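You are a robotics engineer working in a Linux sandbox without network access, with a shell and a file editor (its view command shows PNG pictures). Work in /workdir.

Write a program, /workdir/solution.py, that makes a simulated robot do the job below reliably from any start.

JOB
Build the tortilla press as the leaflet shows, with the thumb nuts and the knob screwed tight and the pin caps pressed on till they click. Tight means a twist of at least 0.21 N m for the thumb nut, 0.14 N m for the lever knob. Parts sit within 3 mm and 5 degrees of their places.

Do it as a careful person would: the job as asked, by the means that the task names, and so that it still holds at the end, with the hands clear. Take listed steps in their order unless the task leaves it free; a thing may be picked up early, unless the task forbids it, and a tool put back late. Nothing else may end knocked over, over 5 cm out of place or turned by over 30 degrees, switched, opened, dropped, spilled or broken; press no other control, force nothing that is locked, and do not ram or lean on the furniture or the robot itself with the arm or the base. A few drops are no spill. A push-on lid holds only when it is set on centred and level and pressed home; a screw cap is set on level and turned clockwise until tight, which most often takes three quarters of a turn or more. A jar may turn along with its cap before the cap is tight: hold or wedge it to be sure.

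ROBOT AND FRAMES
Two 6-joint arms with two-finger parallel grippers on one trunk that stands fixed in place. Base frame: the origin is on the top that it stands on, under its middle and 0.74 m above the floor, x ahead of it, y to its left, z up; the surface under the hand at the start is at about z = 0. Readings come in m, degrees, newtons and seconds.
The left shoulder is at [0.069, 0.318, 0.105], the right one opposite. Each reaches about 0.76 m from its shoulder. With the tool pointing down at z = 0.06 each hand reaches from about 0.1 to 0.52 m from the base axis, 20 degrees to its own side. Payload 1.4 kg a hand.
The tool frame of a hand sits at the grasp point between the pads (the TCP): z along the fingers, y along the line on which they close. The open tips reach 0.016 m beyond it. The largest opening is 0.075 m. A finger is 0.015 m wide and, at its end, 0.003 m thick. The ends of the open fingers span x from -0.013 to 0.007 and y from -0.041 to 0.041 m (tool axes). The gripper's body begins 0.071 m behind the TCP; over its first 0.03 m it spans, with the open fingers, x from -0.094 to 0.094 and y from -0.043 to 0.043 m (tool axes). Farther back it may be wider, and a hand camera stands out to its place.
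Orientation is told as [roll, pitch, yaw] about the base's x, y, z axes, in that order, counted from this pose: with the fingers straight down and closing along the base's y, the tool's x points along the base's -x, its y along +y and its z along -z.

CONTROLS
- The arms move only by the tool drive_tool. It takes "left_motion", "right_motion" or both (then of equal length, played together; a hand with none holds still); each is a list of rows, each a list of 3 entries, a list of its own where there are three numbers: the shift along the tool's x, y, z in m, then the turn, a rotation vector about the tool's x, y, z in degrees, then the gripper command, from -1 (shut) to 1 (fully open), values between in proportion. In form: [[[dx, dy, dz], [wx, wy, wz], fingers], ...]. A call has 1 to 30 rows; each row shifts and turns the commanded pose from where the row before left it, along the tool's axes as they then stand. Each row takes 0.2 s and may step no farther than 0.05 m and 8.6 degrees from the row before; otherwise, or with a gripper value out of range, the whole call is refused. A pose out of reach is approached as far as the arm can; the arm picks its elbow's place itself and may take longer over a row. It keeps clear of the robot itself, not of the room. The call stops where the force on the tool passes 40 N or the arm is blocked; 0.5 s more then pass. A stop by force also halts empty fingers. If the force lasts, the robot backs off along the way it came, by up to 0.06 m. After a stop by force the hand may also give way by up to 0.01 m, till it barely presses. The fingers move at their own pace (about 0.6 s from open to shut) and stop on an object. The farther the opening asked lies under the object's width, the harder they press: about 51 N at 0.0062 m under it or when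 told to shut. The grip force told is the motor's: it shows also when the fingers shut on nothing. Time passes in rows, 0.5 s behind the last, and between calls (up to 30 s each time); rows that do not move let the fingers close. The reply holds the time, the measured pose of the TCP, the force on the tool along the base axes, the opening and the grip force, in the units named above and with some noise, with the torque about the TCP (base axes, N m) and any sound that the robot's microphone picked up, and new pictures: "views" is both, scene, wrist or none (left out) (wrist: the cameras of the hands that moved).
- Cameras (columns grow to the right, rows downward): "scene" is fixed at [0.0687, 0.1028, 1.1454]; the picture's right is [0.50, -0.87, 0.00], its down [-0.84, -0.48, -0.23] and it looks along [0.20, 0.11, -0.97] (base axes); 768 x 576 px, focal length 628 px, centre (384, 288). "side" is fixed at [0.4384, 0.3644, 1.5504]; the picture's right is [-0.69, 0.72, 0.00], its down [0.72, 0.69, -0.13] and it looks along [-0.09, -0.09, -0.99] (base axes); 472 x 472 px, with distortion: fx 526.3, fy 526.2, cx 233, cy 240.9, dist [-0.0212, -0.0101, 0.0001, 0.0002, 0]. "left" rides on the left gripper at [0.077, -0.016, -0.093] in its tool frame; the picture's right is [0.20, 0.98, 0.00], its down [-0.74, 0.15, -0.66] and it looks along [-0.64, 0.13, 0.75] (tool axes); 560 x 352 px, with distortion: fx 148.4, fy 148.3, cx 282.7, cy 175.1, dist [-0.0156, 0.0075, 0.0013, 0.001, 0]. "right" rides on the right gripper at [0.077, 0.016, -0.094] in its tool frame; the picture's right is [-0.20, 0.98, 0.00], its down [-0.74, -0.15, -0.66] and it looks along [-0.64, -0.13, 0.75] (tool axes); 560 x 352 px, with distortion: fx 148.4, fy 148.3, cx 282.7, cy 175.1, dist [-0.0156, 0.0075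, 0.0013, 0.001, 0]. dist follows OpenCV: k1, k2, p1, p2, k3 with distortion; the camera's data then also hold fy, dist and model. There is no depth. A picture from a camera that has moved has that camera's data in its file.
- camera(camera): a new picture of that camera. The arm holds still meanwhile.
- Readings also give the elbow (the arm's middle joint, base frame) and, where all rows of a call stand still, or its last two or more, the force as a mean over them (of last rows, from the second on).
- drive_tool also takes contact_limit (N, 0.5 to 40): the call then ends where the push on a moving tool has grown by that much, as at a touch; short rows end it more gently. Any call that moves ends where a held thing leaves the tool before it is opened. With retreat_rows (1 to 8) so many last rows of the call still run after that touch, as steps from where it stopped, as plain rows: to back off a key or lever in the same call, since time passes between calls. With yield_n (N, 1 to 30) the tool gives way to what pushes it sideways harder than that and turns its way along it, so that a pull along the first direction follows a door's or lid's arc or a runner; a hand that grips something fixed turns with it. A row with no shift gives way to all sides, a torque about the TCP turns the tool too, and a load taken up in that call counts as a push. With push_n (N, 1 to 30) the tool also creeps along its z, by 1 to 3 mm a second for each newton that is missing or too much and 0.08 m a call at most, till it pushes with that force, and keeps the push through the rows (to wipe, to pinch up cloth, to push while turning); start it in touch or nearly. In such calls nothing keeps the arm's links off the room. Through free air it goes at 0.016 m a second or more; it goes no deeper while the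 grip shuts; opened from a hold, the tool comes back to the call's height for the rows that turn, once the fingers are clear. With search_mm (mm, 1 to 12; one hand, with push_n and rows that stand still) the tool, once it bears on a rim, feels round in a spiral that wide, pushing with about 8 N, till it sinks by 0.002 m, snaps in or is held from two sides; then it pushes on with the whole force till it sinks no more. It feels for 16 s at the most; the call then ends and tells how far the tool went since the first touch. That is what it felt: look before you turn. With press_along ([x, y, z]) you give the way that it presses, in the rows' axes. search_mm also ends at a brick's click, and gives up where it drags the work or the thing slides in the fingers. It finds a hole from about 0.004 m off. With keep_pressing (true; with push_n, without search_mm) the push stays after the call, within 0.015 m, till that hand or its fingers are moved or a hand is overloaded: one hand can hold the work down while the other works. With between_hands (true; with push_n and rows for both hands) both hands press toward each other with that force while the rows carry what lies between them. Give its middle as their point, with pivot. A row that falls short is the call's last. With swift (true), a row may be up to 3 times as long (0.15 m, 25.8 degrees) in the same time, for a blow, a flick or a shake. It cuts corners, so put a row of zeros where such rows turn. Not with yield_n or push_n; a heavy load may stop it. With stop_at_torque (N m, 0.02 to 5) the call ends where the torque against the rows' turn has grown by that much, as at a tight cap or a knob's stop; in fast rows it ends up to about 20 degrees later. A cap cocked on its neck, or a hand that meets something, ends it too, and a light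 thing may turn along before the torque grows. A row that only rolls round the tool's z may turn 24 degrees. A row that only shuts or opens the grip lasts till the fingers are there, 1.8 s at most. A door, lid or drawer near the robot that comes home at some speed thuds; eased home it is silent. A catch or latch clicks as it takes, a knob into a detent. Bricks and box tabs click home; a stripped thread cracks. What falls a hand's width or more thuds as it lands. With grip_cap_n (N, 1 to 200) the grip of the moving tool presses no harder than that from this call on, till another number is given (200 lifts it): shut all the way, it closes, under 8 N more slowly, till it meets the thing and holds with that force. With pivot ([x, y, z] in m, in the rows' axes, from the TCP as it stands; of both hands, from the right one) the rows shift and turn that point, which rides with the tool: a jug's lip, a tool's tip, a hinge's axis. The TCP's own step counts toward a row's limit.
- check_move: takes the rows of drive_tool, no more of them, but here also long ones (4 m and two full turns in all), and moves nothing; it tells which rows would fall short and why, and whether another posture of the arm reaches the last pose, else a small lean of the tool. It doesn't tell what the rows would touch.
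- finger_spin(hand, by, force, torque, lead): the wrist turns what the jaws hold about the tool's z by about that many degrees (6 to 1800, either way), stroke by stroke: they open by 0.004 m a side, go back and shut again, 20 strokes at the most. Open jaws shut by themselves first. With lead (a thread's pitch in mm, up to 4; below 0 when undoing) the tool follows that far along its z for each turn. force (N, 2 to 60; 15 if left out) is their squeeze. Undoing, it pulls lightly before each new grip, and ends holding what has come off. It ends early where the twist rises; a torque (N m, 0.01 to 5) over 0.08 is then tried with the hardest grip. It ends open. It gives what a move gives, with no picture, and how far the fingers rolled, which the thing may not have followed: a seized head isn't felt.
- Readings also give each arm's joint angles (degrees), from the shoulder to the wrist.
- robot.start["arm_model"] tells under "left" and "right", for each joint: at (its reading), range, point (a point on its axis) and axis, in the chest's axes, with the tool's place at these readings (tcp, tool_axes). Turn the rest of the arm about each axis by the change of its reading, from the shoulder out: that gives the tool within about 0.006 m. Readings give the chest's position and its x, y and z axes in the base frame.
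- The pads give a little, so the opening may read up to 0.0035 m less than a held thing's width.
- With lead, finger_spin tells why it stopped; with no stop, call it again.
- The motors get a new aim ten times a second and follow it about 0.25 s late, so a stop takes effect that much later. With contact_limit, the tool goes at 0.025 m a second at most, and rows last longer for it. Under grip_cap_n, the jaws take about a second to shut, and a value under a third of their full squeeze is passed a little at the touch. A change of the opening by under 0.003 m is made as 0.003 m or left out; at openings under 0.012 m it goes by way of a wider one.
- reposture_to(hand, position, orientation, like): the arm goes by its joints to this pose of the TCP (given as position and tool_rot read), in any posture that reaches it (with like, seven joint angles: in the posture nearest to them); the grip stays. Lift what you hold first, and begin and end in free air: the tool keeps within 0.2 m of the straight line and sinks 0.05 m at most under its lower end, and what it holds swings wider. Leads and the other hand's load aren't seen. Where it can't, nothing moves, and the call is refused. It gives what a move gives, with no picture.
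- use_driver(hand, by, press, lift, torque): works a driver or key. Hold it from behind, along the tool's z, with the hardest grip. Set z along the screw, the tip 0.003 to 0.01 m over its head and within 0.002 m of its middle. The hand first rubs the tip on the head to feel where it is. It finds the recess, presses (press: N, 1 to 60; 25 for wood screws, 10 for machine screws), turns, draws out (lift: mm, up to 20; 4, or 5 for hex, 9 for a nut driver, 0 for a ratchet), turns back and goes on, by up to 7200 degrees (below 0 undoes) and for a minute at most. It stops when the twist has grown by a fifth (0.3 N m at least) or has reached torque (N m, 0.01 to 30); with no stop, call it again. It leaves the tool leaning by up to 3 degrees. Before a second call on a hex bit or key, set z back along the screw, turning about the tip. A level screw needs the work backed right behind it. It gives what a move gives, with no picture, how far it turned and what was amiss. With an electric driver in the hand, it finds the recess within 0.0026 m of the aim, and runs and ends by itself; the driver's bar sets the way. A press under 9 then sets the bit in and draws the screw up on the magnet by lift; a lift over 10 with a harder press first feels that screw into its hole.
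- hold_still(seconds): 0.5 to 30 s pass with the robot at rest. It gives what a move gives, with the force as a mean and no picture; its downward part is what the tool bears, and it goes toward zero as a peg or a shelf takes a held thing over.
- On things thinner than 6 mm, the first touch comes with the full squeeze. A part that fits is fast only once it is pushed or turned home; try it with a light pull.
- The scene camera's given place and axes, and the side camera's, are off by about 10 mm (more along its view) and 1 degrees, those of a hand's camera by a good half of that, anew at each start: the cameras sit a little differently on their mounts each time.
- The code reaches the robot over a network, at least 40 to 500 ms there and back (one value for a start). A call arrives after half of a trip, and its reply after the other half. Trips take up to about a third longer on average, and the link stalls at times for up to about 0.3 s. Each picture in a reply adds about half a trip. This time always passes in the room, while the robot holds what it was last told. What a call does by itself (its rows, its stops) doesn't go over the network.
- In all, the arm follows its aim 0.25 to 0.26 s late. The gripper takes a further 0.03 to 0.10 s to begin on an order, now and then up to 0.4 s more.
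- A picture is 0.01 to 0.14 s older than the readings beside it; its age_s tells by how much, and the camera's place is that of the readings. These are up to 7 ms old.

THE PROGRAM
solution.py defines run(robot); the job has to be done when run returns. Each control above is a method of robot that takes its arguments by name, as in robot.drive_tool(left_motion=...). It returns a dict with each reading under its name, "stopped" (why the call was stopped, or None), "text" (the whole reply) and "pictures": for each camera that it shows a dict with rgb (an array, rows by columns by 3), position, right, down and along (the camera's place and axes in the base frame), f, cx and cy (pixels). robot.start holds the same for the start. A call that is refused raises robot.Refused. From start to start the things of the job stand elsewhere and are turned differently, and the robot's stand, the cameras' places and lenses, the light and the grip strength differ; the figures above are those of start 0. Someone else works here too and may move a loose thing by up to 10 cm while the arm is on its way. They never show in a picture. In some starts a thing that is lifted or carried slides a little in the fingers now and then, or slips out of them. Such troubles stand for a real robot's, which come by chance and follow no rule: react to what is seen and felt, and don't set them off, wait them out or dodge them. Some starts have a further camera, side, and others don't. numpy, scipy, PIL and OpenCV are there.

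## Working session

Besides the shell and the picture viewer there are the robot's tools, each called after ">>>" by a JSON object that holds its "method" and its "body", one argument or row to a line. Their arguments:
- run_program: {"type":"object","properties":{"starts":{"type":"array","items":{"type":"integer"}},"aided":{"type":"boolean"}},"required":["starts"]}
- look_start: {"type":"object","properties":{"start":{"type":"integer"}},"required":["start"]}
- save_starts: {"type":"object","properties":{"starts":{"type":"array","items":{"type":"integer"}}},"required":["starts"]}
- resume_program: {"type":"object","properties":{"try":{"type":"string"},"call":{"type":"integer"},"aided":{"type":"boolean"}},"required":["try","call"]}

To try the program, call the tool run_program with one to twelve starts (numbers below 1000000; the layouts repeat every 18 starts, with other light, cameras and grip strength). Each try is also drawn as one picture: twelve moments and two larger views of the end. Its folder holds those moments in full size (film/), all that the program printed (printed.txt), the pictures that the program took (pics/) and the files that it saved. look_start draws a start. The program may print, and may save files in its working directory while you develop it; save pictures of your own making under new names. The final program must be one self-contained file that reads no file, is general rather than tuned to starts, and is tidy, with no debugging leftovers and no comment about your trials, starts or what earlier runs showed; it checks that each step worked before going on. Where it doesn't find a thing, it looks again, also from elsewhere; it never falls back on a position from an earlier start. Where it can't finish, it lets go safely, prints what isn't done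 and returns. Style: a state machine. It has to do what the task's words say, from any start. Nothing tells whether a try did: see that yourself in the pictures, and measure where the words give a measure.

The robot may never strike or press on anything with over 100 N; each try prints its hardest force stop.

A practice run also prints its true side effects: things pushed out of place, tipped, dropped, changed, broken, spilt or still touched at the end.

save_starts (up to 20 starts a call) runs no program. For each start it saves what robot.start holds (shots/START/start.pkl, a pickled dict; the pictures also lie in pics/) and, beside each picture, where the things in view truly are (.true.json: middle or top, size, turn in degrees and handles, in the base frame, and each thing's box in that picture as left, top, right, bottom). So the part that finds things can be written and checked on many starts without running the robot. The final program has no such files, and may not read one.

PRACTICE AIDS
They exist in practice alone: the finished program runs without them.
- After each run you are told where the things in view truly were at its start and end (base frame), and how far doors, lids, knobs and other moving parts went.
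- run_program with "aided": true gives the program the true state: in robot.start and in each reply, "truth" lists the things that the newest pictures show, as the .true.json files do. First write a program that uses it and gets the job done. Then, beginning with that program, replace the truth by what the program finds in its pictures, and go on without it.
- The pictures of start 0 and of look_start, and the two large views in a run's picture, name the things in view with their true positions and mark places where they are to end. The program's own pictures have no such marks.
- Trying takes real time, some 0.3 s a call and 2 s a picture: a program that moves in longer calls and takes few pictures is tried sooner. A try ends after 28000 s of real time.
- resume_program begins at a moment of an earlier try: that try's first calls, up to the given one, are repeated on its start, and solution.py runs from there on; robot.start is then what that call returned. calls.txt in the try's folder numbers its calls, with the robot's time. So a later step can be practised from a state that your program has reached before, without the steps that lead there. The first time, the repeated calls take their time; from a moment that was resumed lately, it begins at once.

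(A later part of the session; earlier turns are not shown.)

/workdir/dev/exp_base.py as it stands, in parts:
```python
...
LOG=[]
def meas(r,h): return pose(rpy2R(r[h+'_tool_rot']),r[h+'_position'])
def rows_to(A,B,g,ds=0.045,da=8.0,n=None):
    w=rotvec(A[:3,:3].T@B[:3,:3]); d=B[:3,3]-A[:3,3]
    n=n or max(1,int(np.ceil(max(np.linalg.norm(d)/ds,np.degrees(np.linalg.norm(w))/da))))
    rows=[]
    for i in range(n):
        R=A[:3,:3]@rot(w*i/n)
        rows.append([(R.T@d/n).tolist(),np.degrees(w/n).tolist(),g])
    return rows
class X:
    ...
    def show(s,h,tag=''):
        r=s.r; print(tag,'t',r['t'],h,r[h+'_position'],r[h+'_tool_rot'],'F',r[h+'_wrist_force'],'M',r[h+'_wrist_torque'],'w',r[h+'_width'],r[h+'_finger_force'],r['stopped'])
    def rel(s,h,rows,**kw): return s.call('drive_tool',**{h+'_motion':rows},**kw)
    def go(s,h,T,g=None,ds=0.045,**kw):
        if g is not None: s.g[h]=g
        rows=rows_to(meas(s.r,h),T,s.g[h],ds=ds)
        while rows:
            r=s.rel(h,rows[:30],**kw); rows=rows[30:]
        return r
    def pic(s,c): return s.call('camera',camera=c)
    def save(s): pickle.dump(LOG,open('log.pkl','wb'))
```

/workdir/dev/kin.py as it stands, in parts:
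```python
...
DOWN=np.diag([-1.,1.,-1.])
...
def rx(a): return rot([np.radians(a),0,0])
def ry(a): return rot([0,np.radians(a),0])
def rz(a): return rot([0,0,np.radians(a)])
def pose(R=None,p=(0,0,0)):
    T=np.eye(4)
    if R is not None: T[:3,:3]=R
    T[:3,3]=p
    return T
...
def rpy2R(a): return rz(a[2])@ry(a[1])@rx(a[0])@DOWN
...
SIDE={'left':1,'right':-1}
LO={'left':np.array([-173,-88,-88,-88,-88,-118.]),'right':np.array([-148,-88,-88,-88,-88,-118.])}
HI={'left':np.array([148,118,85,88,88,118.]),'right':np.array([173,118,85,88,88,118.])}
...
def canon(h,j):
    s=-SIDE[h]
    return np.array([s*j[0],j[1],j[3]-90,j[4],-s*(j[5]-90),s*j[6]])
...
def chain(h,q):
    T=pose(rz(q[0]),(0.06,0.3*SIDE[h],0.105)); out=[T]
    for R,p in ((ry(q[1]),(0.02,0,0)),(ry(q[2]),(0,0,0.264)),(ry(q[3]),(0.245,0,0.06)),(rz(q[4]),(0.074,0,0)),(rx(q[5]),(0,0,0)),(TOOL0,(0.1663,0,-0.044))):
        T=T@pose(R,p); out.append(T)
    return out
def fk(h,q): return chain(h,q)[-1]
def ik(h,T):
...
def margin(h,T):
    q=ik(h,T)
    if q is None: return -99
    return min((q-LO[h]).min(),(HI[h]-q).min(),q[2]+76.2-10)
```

View /workdir/tmp/a.png

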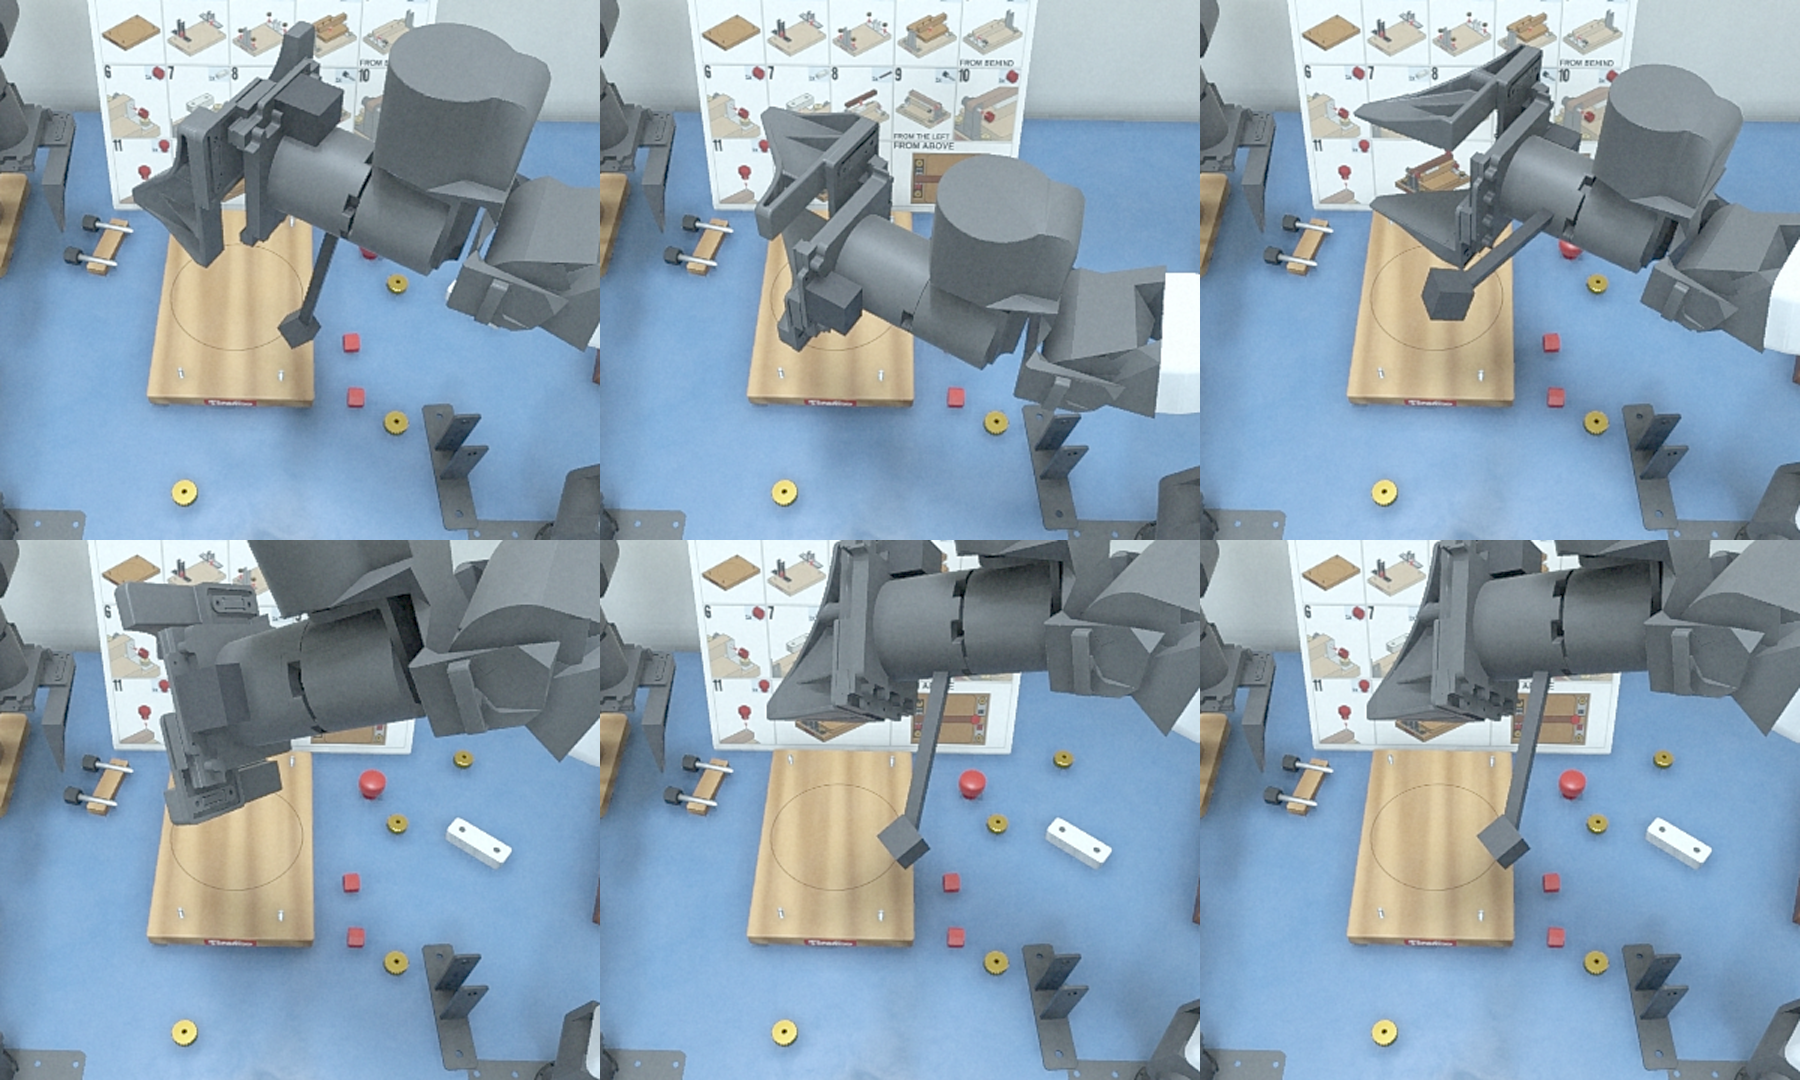

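>>> {"method": "run_program", "body": {
  "starts": [4],
  "aided": true
}}

```text
start 4: the program ran to its end; ended at 24 s after 18 calls; force stops 0; side effects: none; picture: runs/005_start4/film.png
truly, at the start (base frame, m): press base middle [0.365, 0.055, 0.021], turned -90.0 degrees; hinge bracket middle [0.225, 0.415, 0.025], turned 111.0 degrees; lever bracket middle [0.156, -0.19, 0.046], turned -176.0 degrees; pressing plate middle [0.489, 0.477, 0.031], turned 1.0 degrees; pivot pin middle [0.428, 0.251, 0.011], turned 21.0 degrees; wear pad middle [0.372, -0.251, 0.009], turned -128.0 degrees; press lever middle [0.372, -0.432, 0.017], turned 69.0 degrees; pivot pin middle [0.487, 0.238, 0.011], turned 21.0 degrees; thumb nut middle [0.113, 0.098, 0.008], turned 131.0 degrees; thumb nut middle [0.399, -0.151, 0.008], turned -117.0 degrees; thumb nut middle [0.2, -0.133, 0.008], turned -106.0 degrees; thumb nut middle [0.516, -0.252, 0.008], turned 173.0 degrees; pin cap middle [0.231, -0.089, 0.011], turned -30.0 degrees; pin cap middle [0.306, -0.087, 0.011], turned -23.0 degrees; lever knob middle [0.458, -0.12, 0.017], turned 1.0 degrees; pin rest middle [0.455, 0.234, 0.007], turned -103.0 degrees
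truly, at the end (base frame, m): press base middle [0.316, 0.046, 0.021], turned -103.0 degrees; hinge bracket middle [0.225, 0.415, 0.025], turned 111.0 degrees; lever bracket middle [0.156, -0.19, 0.046], turned -176.0 degrees; pressing plate middle [0.489, 0.477, 0.031], turned 1.0 degrees; pivot pin middle [0.428, 0.251, 0.011], turned 21.0 degrees; wear pad middle [0.372, -0.251, 0.009], turned -128.0 degrees; press lever middle [0.372, -0.432, 0.017], turned 69.0 degrees; pivot pin middle [0.487, 0.238, 0.011], turned 21.0 degrees; thumb nut middle [0.113, 0.098, 0.008], turned 131.0 degrees; thumb nut middle [0.399, -0.151, 0.008], turned -117.0 degrees; thumb nut middle [0.2, -0.133, 0.008], turned -106.0 degrees; thumb nut middle [0.516, -0.252, 0.008], turned 173.0 degrees; pin cap middle [0.231, -0.089, 0.011], turned -30.0 degrees; pin cap middle [0.306, -0.087, 0.011], turned -23.0 degrees; lever knob middle [0.458, -0.12, 0.017], turned 1.0 degrees; pin rest middle [0.455, 0.234, 0.007], turned -103.0 degrees
 t 2.1 right [0.3001, -0.2995, 0.1491] [0.2, 0.3, 0.1] F [0.6, 0.1, 0.8] M [0.03, 0.03, -0.02] w 0.0749 0.0 None
 t 3.4 right [0.3, -0.2998, 0.1495] [0.2, 0.2, 0.1] F [1.8, -0.2, 0.8] M [-0.01, 0.0, -0.01] w 0.0601 0.1 None
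 t 4.7 right [0.2999, -0.2995, 0.1495] [0.2, 0.2, 0.1] F [-0.2, 0.2, 0.0] M [-0.01, 0.01, -0.02] w 0.045 0.2 None
 t 6.0 right [0.2997, -0.2998, 0.1496] [0.2, 0.2, 0.1] F [0.1, -0.6, -0.7] M [-0.01, 0.02, -0.03] w 0.0299 0.1 None
 t 7.3 right [0.2998, -0.2996, 0.1495] [0.2, 0.2, 0.2] F [-0.3, 0.5, 0.0] M [0.01, 0.01, 0.01] w 0.0151 0.1 None
 t 8.6 right [0.2998, -0.2999, 0.1495] [0.2, 0.2, 0.2] F [-1.0, -0.4, -0.1] M [0.04, 0.03, -0.01] w 0.0 38.3 None
 t 10.7 right [0.2422, 0.0015, 0.131] [-0.2, -0.4, 44.7] F [-3.2, -5.3, -1.9] M [0.04, -0.01, 0.09] w 0.045 0.2 None
 t 11.8 right [0.2431, -0.0005, 0.0699] [-0.2, 0.3, 45.1] F [0.3, -0.7, 2.2] M [-0.06, 0.02, 0.02] w 0.045 0.0 None
 t 14.0 right [0.243, -0.0018, 0.0463] [-0.1, 0.1, 45.0] F [-0.7, -1.0, 0.1] M [-0.03, 0.03, 0.0] w 0.045 0.1 stopped in row 2 (right hand): the force on the tool changed by as much as was asked; the commanded pose now lies on the row's line, as far along as the tool got
 t 16.1 right [0.2436, -0.002, 0.0473] [0.3, 0.4, 45.2] F [-1.5, -4.0, 0.3] M [0.28, 0.19, 0.0] w 0.0052 50.2 None
 t 17.4 right [0.2357, 0.0006, 0.0475] [-0.1, -1.5, 44.9] F [5.4, 1.2, 1.5] M [0.29, 0.42, 0.03] w 0.0052 49.7 None
 t 18.6 right [0.2184, 0.0067, 0.0476] [-0.3, -3.2, 44.4] F [4.6, -0.2, -0.5] M [0.37, 0.17, -0.03] w 0.0055 49.9 None
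 t 19.9 right [0.1999, 0.0116, 0.0479] [-0.2, -4.5, 44.0] F [5.5, 3.0, -0.8] M [0.24, 0.25, 0.01] w 0.0052 49.5 None
 t 21.1 right [0.1815, 0.0145, 0.0479] [-0.4, -5.6, 44.0] F [4.9, 1.8, -1.8] M [0.42, 0.05, -0.05] w 0.0052 50.6 None
```

```bash
cd /workdir/dev; tail -5 ../runs/005_start4/calls.txt; cat > e3.py <<'E'
def run(robot):
    x=X(robot); h='right'; x.g[h]=-1
    T=meas(x.r,h)
    for d in ((-0.03,0.03),(-0.03,0.07),(0.0,0.10)):
        x.go(h,pose(rz(45)@DOWN,T[:3,3]+[d[0],d[1],0]),ds=0.008); x.show(h)
    x.rel(h,[[[0,0,0],[0,0,0],0.5]],views='both')
    x.rel(h,[[[0,0,-0.04],[0,0,0],0.5]]*2)
    x.save()
E
cat kin.py exp_base.py e3.py > ../solution.py
```

```text
14 18.6 s drive_tool
15 19.9 s drive_tool
16 21.1 s drive_tool
17 22.3 s drive_tool
18 23.5 s drive_tool
```

>>> {"method": "resume_program", "body": {
  "try": "005_start4",
  "call": 16,
  "aided": true
}}

```text
start 4: the program ran to its end; ended at 30 s after 5 calls; force stops 0; side effects: none; picture: runs/006_start4/film.png
truly, at the start (base frame, m): press base middle [0.365, 0.055, 0.021], turned -90.0 degrees; hinge bracket middle [0.225, 0.415, 0.025], turned 111.0 degrees; lever bracket middle [0.156, -0.19, 0.046], turned -176.0 degrees; pressing plate middle [0.489, 0.477, 0.031], turned 1.0 degrees; pivot pin middle [0.428, 0.251, 0.011], turned 21.0 degrees; wear pad middle [0.372, -0.251, 0.009], turned -128.0 degrees; press lever middle [0.372, -0.432, 0.017], turned 69.0 degrees; pivot pin middle [0.487, 0.238, 0.011], turned 21.0 degrees; thumb nut middle [0.113, 0.098, 0.008], turned 131.0 degrees; thumb nut middle [0.399, -0.151, 0.008], turned -117.0 degrees; thumb nut middle [0.2, -0.133, 0.008], turned -106.0 degrees; thumb nut middle [0.516,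 -0.252, 0.008], turned 173.0 degrees; pin cap middle [0.231, -0.089, 0.011], turned -30.0 degrees; pin cap middle [0.306, -0.087, 0.011], turned -23.0 degrees; lever knob middle [0.458, -0.12, 0.017], turned 1.0 degrees; pin rest middle [0.455, 0.234, 0.007], turned -103.0 degrees
truly, at the end (base frame, m): press base middle [0.285, 0.083, 0.021], turned -128.0 degrees; hinge bracket middle [0.225, 0.415, 0.025], turned 111.0 degrees; lever bracket middle [0.156, -0.19, 0.046], turned -176.0 degrees; pressing plate middle [0.489, 0.477, 0.031], turned 1.0 degrees; pivot pin middle [0.428, 0.251, 0.011], turned 21.0 degrees; wear pad middle [0.372, -0.251, 0.009], turned -128.0 degrees; press lever middle [0.372, -0.432, 0.017], turned 69.0 degrees; pivot pin middle [0.487, 0.238, 0.011], turned 21.0 degrees; thumb nut middle [0.105, 0.111, 0.008], turned 151.0 degrees; thumb nut middle [0.399, -0.151, 0.008], turned -117.0 degrees; thumb nut middle [0.2, -0.133, 0.008], turned -106.0 degrees; thumb nut middle [0.516, -0.252, 0.008], turned 173.0 degrees; pin cap middle [0.231, -0.089, 0.011], turned -30.0 degrees; pin cap middle [0.306, -0.087, 0.011], turned -24.0 degrees; lever knob middle [0.458, -0.12, 0.017], turned 1.0 degrees; pin rest middle [0.455, 0.234, 0.007], turned -103.0 degrees
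 t 22.9 right [0.1445, 0.0311, 0.0494] [-1.1, 2.0, 46.0] F [1.6, -4.8, -3.5] M [0.32, 0.1, 0.0] w 0.0055 50.3 None
 t 25.0 right [0.1359, 0.0636, 0.0499] [-0.6, 6.4, 45.4] F [-0.1, -9.0, -0.7] M [0.46, 0.23, -0.1] w 0.0055 50.4 None
 t 27.4 right [0.1568, 0.1097, 0.05] [1.5, 4.3, 45.0] F [-4.5, -4.8, 0.9] M [0.0, 0.07, -0.04] w 0.0052 49.8 None
```

```bash
cd /workdir
ls runs/005_start4/pics | grep png | tr '\n' ' '; cat > dev/viz.py <<'E'
import cv2,numpy as np
def zoom(im,x0,y0,x1,y1,k,gamma=1.0,grid=20):
    c=cv2.resize(im[y0:y1,x0:x1],None,fx=k,fy=k,interpolation=cv2.INTER_CUBIC)
    if gamma!=1: c=(255*(c/255.)**gamma).astype(np.uint8)
    if grid:
        for x in range((x0//grid+1)*grid,x1,grid):
            X=int((x-x0+.5)*k-.5); cv2.line(c,(X,0),(X,8),(0,255,255),1); cv2.putText(c,str(x),(X-12,20),0,0.4,(0,255,255),1)
            for y in range((y0//grid+1)*grid,y1,grid): cv2.circle(c,(X,int((y-y0+.5)*k-.5)),1,(0,255,255),-1)
        for y in range((y0//grid+1)*grid,y1,grid):
            Y=int((y-y0+.5)*k-.5); cv2.line(c,(0,Y),(8,Y),(0,255,255),1); cv2.putText(c,str(y),(10,Y+4),0,0.4,(0,255,255),1)
    return c
def tile(ims,n):
    H=max(i.shape[0] for i in ims);W=max(i.shape[1] for i in ims)
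    ims=[cv2.copyMakeBorder(i,0,H-i.shape[0],0,W-i.shape[1],cv2.BORDER_CONSTANT) for i in ims]
    while len(ims)%n: ims.append(ims[0]*0)
    return np.vstack([np.hstack(ims[i:i+n]) for i in range(0,len(ims),n)])
E
cd dev; python3 -c "
from viz import *
import pickle
L=pickle.load(open('../runs/005_start4/log.pkl','rb'))
P=[(r['right_width'],r['pictures']['right']['rgb'][:,:,::-1]) for n,k,r in L[1:] if 'right' in r.get('pictures',{})]
print([w for w,_ in P])
cv2.imwrite('../tmp/a.png',tile([zoom(P[i][1],140,140,450,352,5,0.55) for i in (0,4)],1))
"
```

```text
000_left.png 000_right.png 000_scene.png 000_side.png 002_right.png 003_right.png 004_right.png 005_right.png 007_right.png 008_right.png 009_right.png 010_right.png 012_right.png 014_right.png 020_right.png 020_scene.png [0.0749, 0.0601, 0.045, 0.0299, 0.0151, 0.0, 0.045, 0.045, 0.045, 0.0052, 0.0564]
```

View /workdir/tmp/a.png

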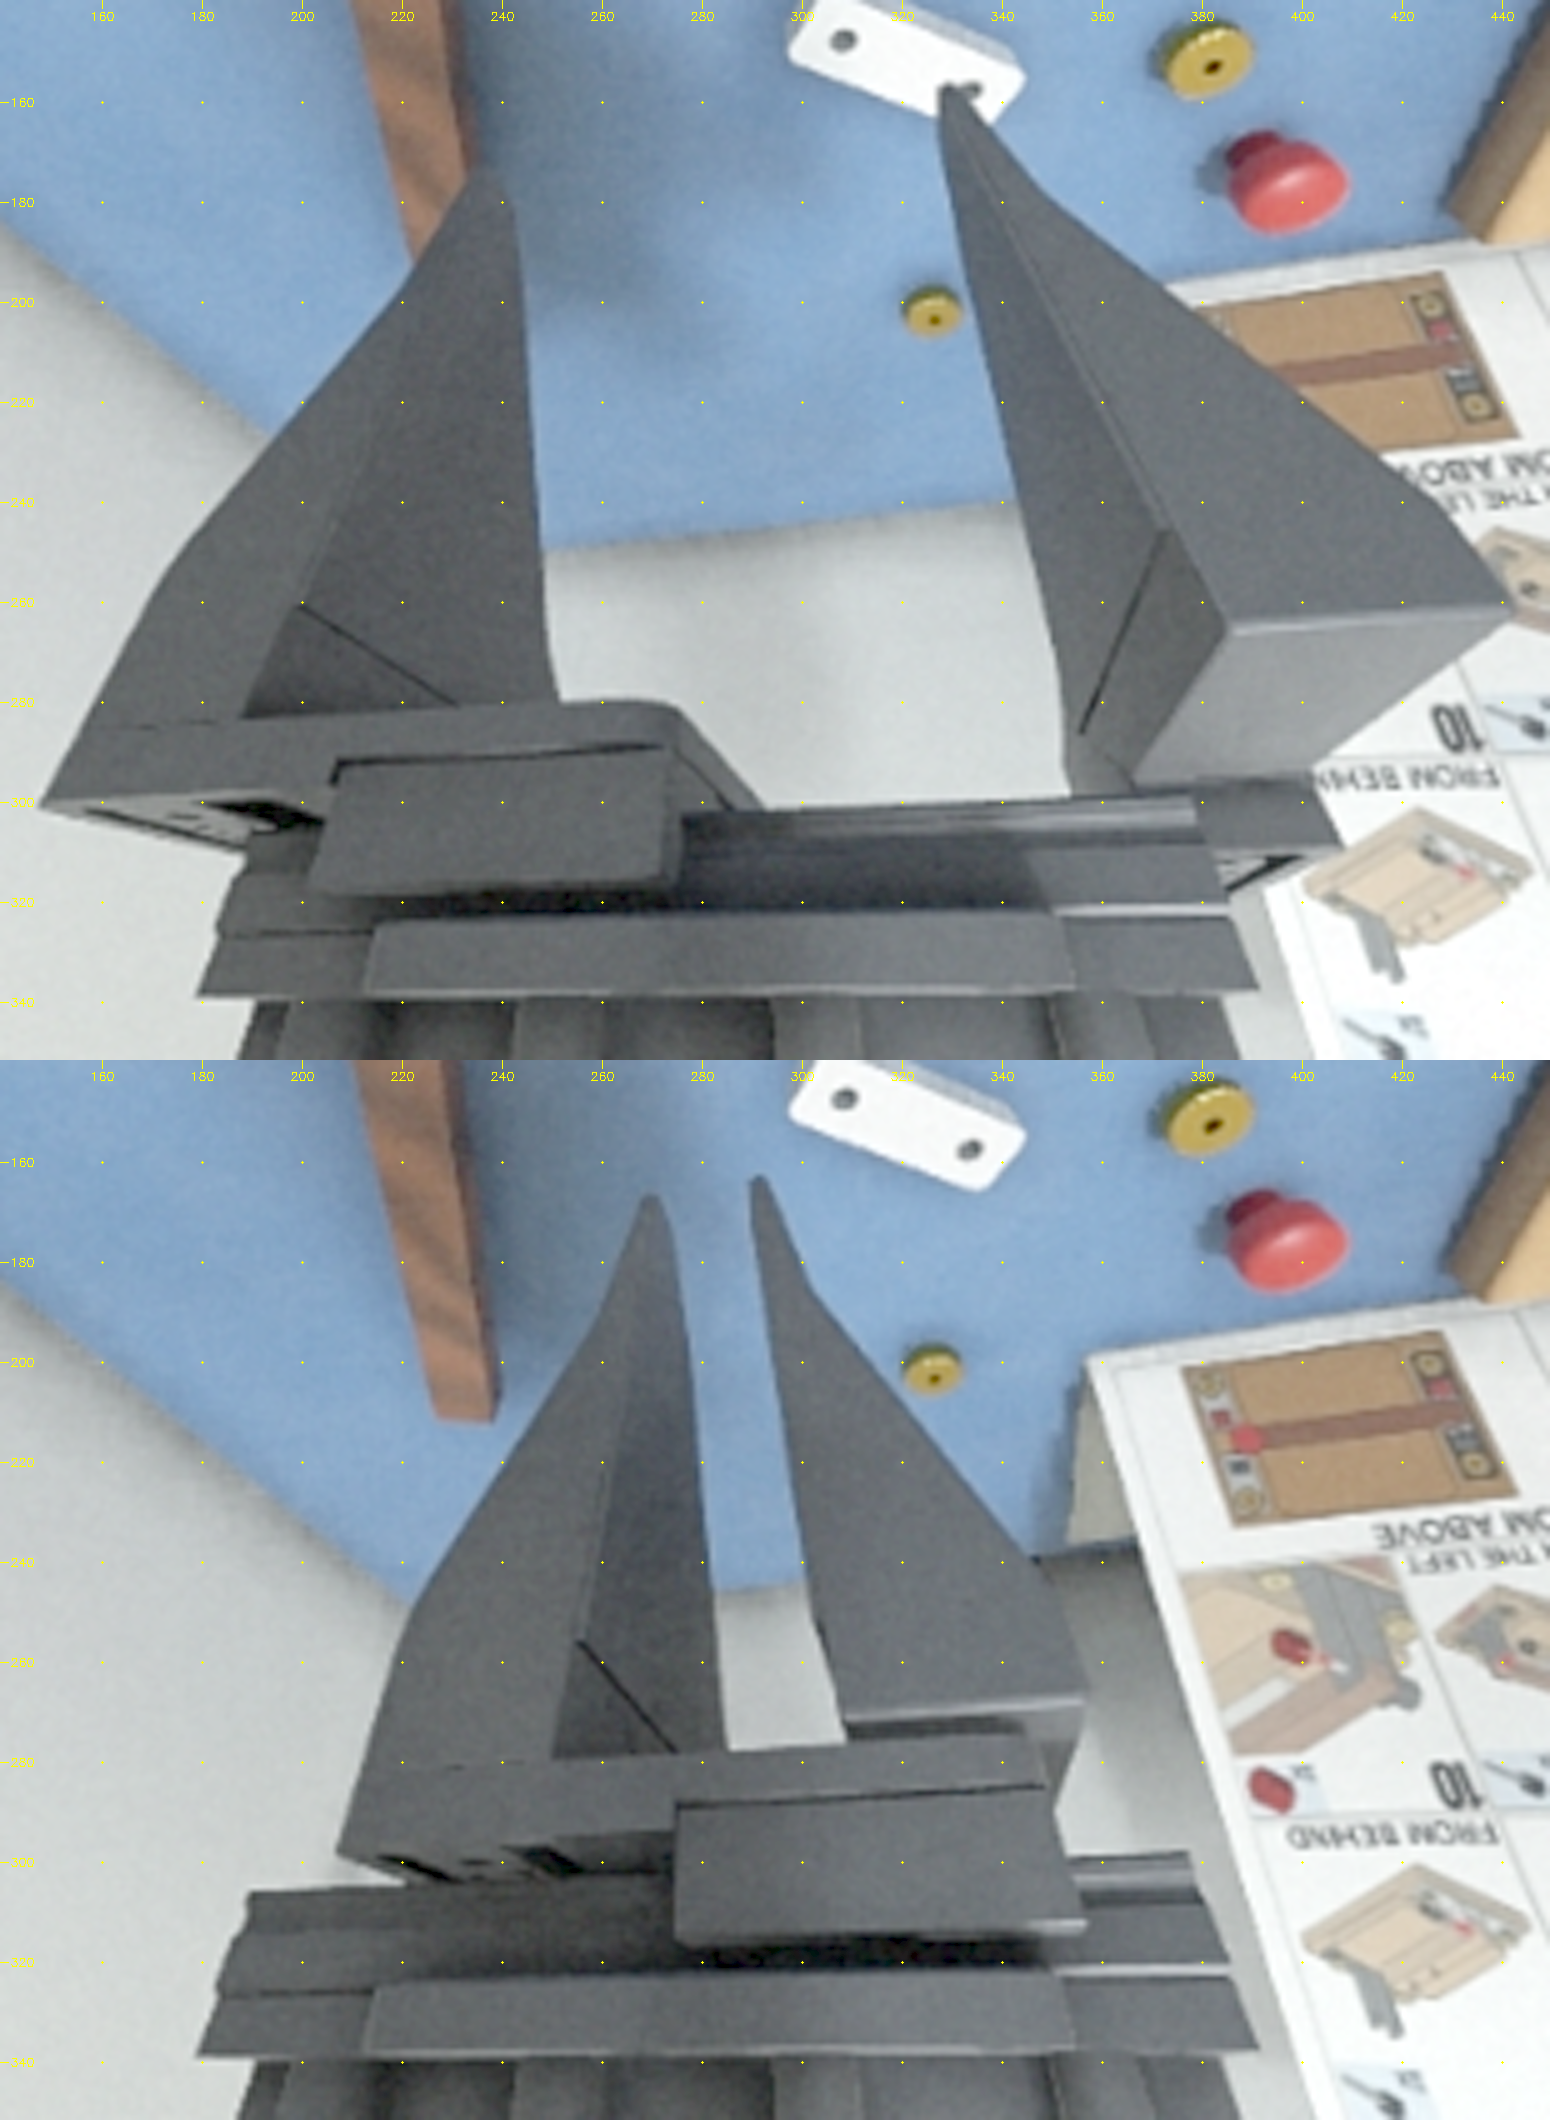

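```bash
cd /workdir/dev; cat > t_fing.py <<'E'
from kin import *
np.set_printoptions(precision=4,suppress=True,linewidth=150)
K=np.array([[148.4,0,282.7],[0,148.3,175.1],[0,0,1]]);D=np.array([-0.0156,0.0075,0.0013,0.001,0])
Rc=np.array([[-0.2017,0.9794,0],[-0.7387,-0.1523,-0.6566],[-0.643,-0.1324,0.7544]]).T
def ray(u): 
    n=cv2.undistortPoints(np.array([[u]],float),K,D)[0,0]; return Rc@np.r_[n,1]
pts={'Ltip':((236.7,173),(269.8,166.5),-1),'Lknee':((221,196),(259,193),-1),'Lsh':((173,253),(222,249),-1),'Lbot':((147.5,301),(207,298.5),-1),'Lline':((200,260.5),(255.5,255.7),-1),'Lin':((188,282.5),(250,279),-1),'Lline2':((231,280.5),(275,277.5),-1),
'Lcar':((207,292),(275,288.5),-1),'Lcar2':((272,288.5),(348.5,284.5),-1),'Lcar3':((202,318),(274.5,316),-1),
'Rtip':((329,157),(291,163),1),'Rknee':((349,179),(302,186),1),'Rin':((385,265),(308,271),1),'Rout':((442,261),(356.5,267),1),'Rsh':((427,241),(349,245),1)}
for n,(a,b,s) in pts.items():
    ra,rb=ray(a),ray(b); A=np.array([ra,-rb]).T; d=np.array([0,s*0.0299,0])
    t=np.linalg.lstsq(A,d,rcond=None)[0]; P=ra*t[0]-[0,s*0.0749/2,0]
    if n=='Ltip': P0=P.copy()
    print(n,P,(P-P0+[0.002,0,0.016])*1000,np.linalg.norm(A@t-d).round(4))
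E
python3 t_fing.py
```

```text
Ltip [-0.0733 -0.0184  0.0982] [ 2.  0. 16.] 0.0009
Lknee [-0.0741 -0.0254  0.0739] [ 1.1889 -6.9729 -8.2937] 0.0018
Lsh [-0.0729 -0.0405  0.0337] [  2.3385 -22.0558 -48.5628] 0.0002
Lbot [-0.0733 -0.0409  0.0132] [  1.9327 -22.4446 -69.0558] 0.0002
Lline [-0.0724 -0.0209  0.0283] [  2.8306  -2.431  -53.896 ] 0.0002
Lin [-0.0708 -0.0214  0.0186] [  4.5009  -2.9541 -63.6322] 0.0001
Lline2 [-0.1071 -0.0195  0.0278] [-31.8482  -1.0992 -54.4006] 0.0002
Lcar [-0.0708 -0.0102  0.0147] [  4.4576   8.2155 -67.4901] 0.0001
Lcar2 [-0.0717  0.0182  0.015 ] [  3.609   36.645  -67.2083] 0.0
Lcar3 [-0.0737 -0.0108  0.007 ] [  1.5828   7.6189 -75.2109] 0.0
Rtip [-0.0709 -0.0153  0.0962] [ 4.3471  3.112  13.9452] 0.0002
Rknee [-0.0706 -0.0091  0.0692] [  4.6807   9.2908 -13.0639] 0.0002
Rin [-0.0707 -0.0115  0.0204] [  4.5706   6.9589 -61.8375] 0.0003
Rout [-0.0697  0.0076  0.0203] [  5.5628  26.0436 -61.9614] 0.0002
Rsh [-0.0692  0.0073  0.0274] [  6.0361  25.7509 -54.8416] 0.001
```

```bash
cd /workdir/dev; cat > plan0.py <<'E'
def hand_balls(h,w):
    b=[]
    for s in (-1,1):
        for z,x0,x1,t in ((0.013,-0.006,0.003,0.003),(0,-0.012,0.003,0.006),(-0.015,-0.018,0.003,0.01),(-0.03,-0.025,0.003,0.017),(-0.048,-0.035,0.003,0.025),(-0.064,-0.085,0.003,0.026)):
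            for x in np.linspace(x0,x1,2+int((x1-x0)/0.025)):
                for y in (0,t): b.append((x,s*(w/2+y),z,0.003))
    for x in (-0.08,-0.044,-0.008):
        for y in (-0.03,0,0.03): b.append((x,y,-0.087,0.018))
    b+=[(-0.044,0,z,0.032) for z in (-0.11,-0.135,-0.16,-0.185)]
    c=np.array([0.085,-0.0177*SIDE[h],-0.103])
    b.append((*c,0.022))
    for t in (0.25,0.5,0.75): b.append((*(c+(np.array([-0.044,0,-0.12])-c)*t),0.008))
    return np.array(b)
LINK_BALLS=[(1,[(0,0,z,0.045) for z in (0.06,0.12,0.18,0.23)]),(2,[(0,0,0,0.06),(0,0,0.055,0.055)]+[(x,0,0.06,0.04) for x in (0.06,0.11,0.16,0.21)]),(3,[(0,0,0,0.045),(0.03,0,0.06,0.035),(0.074,0,0.04,0.037),(0.074,0,0.075,0.04)])]
def arm_balls(h,q,w):
    C=chain(h,q); out=[]
    for i,b in LINK_BALLS+[(6,hand_balls(h,w))]:
        b=np.array(b); out.append(np.c_[b[:,:3]@C[i][:3,:3].T+C[i][:3,3],b[:,3]])
    return np.vstack(out)
def box_dist(B,T,half):
    p=np.abs((B[:,:3]-T[:3,3])@T[:3,:3])-half
    return (np.linalg.norm(np.maximum(p,0),axis=1)+np.minimum(p.max(1),0)-B[:,3]).min()
E
cat > t_ov.py <<'E'
exec(open('kin.py').read());exec(open('plan0.py').read())
from viz import *
import json,glob
fs=sorted(glob.glob('../runs/004_start4/pics/*_scene.png'))[1:]
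P=[([0.25,0.0706,0.3297],[48.2,-89.7,11.7],.075),([0.2506,0.0697,0.3323],[-90.2,-0.1,149.9],.075),([0.2509,0.0713,0.3298],[90.0,-0.2,-30.1],.075),([0.2504,0.0699,0.3286],[62.4,-41.5,-0.8],0)]
ims=[]
for f,(p,r,w) in zip([fs[i] for i in (0,1,2,4)],P):
    c=json.load(open(f[:-3]+'json')); R=np.array([c['right'],c['down'],c['along']])
    im=cv2.resize(cv2.imread(f),None,fx=2,fy=2)
    B=arm_balls('right',ik('right',pose(rpy2R(r),p)),w); X=(B[:,:3]-c['position'])@R.T
    for x,b in zip(X,B): cv2.circle(im,(int(2*(x[0]/x[2]*c['f']+384)),int(2*(x[1]/x[2]*c['f']+288))),int(2*b[3]/x[2]*c['f']),(0,255,0),1)
    ims.append(im[:760,400:1300])
cv2.imwrite('../tmp/a.png',tile(ims,2))
E
python3 t_ov.py
```

```text
(no output)
```

View /workdir/tmp/a.png

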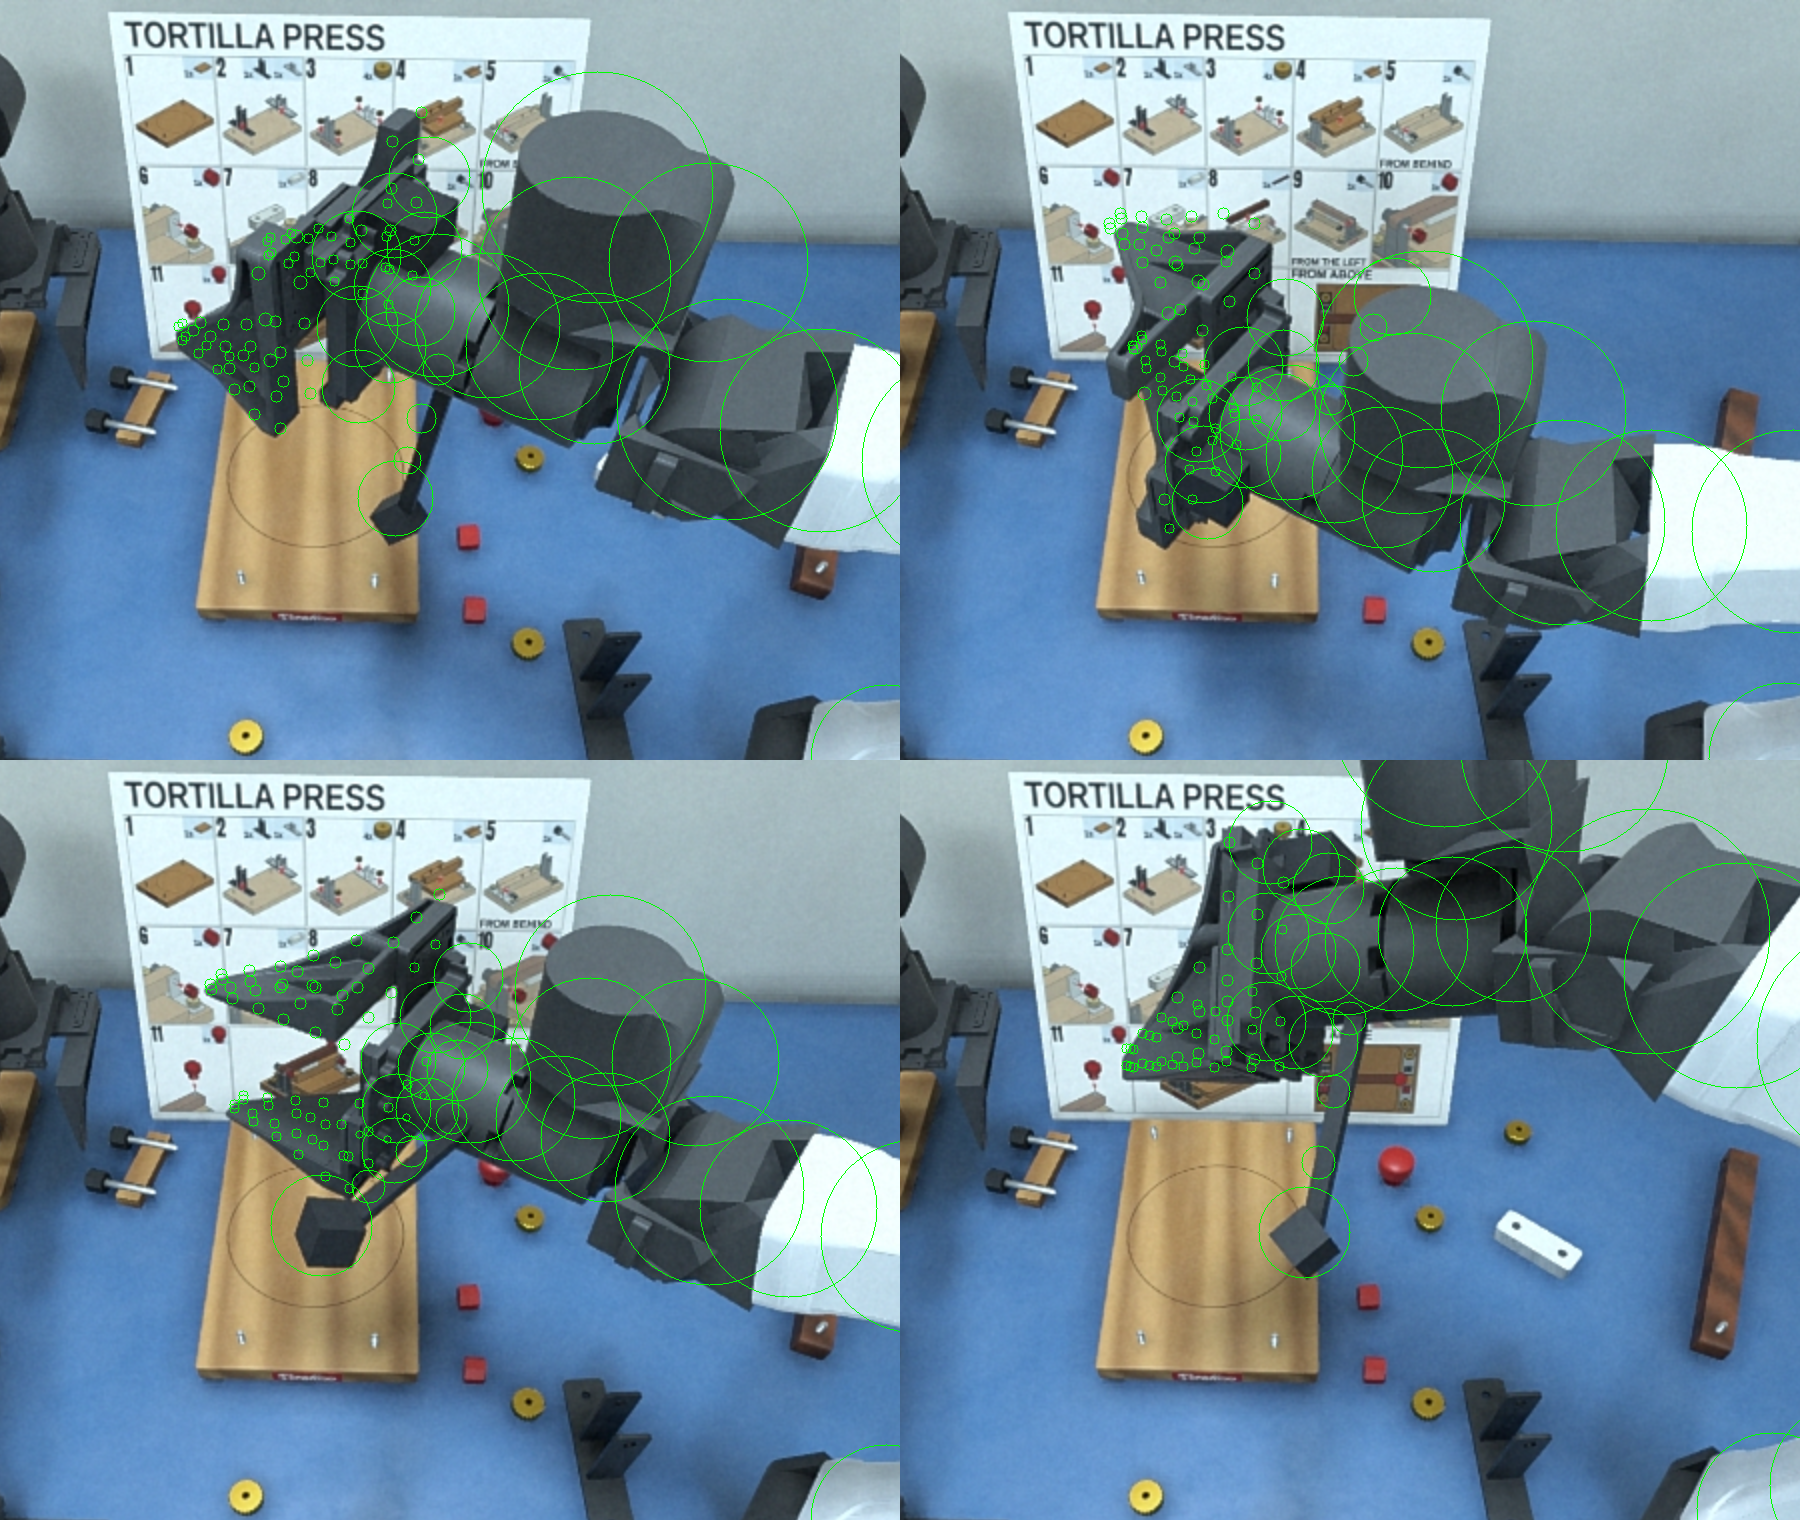

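```bash
cd /workdir/dev; cat > e4.py <<'E'
RC={'right':np.array([[-0.2017,0.9794,0],[-0.7387,-0.1523,-0.6566],[-0.643,-0.1324,0.7544]]).T,'left':np.array([[0.2030,0.9792,0],[-0.7387,0.1523,-0.6566],[-0.643,0.1324,0.7544]]).T}
def run(robot):
    x=X(robot); rng=np.random.default_rng(1)
    tr=robot.start['truth']; tr=tr['things'] if isinstance(tr,dict) else tr
    boxes=[]
    for t in tr:
        s=np.array(t['size'])/2
        if t['tilt']: s=np.array([s.max(),s.max(),0.011])
        boxes.append((pose(rz(t['yaw']),t['centre']),s))
    base=[t for t in tr if t['name']=='press base'][0]; bc=np.array(base['centre'])
    boxes+=[(pose(None,(0,0,0.4)),np.array([0.05,0.05,0.4])),(pose(None,(0.4,0,-0.05)),np.array([2,2,0.05])),(pose(None,(bc[0]+0.27,bc[1],0.2)),np.array([0.1,0.26,0.2])),(pose(None,(0.8,0,0.2)),np.array([0.07,2,1]))]
    Q={h:canon(h,x.r[h+'_joint angles']) for h in SIDE}
    def clear(h,q,m=0.018):
        B=arm_balls(h,q,0.075); o='left' if h=='right' else 'right'
        if min(box_dist(B,*b) for b in boxes)<m: return False
        O=arm_balls(o,Q[o],0.075)
        return (np.linalg.norm(B[:,None,:3]-O[None,:,:3],axis=2)-B[:,None,3]-O[None,:,3]).min()>0.04
    def seg(h,a,b): return all(clear(h,a+(b-a)*t) for t in np.linspace(0,1,int(np.abs(b-a).max()/5)+2)[1:])
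    def goq(h,q,**kw):
        a=Q[h]; path=None
        if seg(h,a,q): path=[q]
        else:
            for k in range(30):
                u=(a+q)/2+rng.normal(0,10,6); u[1]-=rng.uniform(5,30); u[2]-=rng.uniform(0,10); u=np.clip(u,LO[h]+8,HI[h]-8); u[2]=max(u[2],-60)
                if clear(h,u) and seg(h,a,u) and seg(h,u,q): path=[u,q]; break
        if path is None: return False
        rows=[]; T=meas(x.r,h)
        for b in path:
            n=int(np.abs(b-a).max()/4)+1
            for t in np.linspace(0,1,n+1)[1:]:
                U=fk(h,a+(b-a)*t); rows+=rows_to(T,U,1); T=U
            a=b
        rows+=[[[0,0,0],[0,0,0],1]]*2
        while len(rows)>30: x.rel(h,rows[:30]); rows=rows[30:]
        x.rel(h,rows,**kw); Q[h]=canon(h,x.r[h+'_joint angles'])
        if x.r['stopped']: print(x.r['stopped'])
        return True
    def views(h,c,n,dist,tag):
        got=[]
        for k in range(4000):
            az=rng.uniform(-180,180); R=rz(az)@ry(rng.uniform(-45,25))@rx(rng.uniform(-35,35))@DOWN
            d=RC[h]@np.array([rng.uniform(-0.4,0.4),rng.uniform(-0.75,-0.15),1]); d/=np.linalg.norm(d)
            p=c-R@(d*rng.uniform(*dist)+[0.077,0,-0.093]); T=pose(R,p)
            if margin(h,T)<6: continue
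            v=R@d
            if any(v@g>np.cos(np.radians(28 if n<10 else 8)) for g,_ in got): continue
            q=ik(h,T)
            if clear(h,q,0.022): got.append((v,q))
            if len(got)>=n: break
        qs=[q for _,q in got]; m=0
        while qs:
            i=int(np.argmin([np.abs(q-Q[h]).max() for q in qs]))
            if goq(h,qs.pop(i),views='wrist'): LOG[-1][1]['tag']=tag; m+=1
        print(h,tag,m)
    park={'left':np.array([50,-10,-10,70,0,0.]),'right':np.array([-50,-10,-10,70,0,0.])}
    for h in SIDE: print(goq(h,park[h]))
    x.pic('scene');x.pic('side')
    for h in SIDE:
        for g in (1,0.3,-0.4,-1): x.rel(h,[[[0,0,0],[0,0,0],g]]*2,views='wrist'); LOG[-1][1]['tag']='sweep'
        x.rel(h,[[[0,0,0],[0,0,0],1]]*2)
        views(h,bc+[-0.05,0,0],22,(0.14,0.3),'press base')
        done=set()
        for t in tr:
            c=np.array(t['centre'])
            if t['name'] in done or t['name'] in('press base','pin rest') or (c[1]>bc[1])!=(h=='left'): continue
            done.add(t['name']); big=max(t['size'])>0.2
            views(h,c,7,(0.13,0.2) if big else (0.085,0.135),t['name'])
        goq(h,park[h])
    x.save()
E
cat kin.py exp_base.py plan0.py e4.py > ../solution.py
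```

```text
(no output)
```

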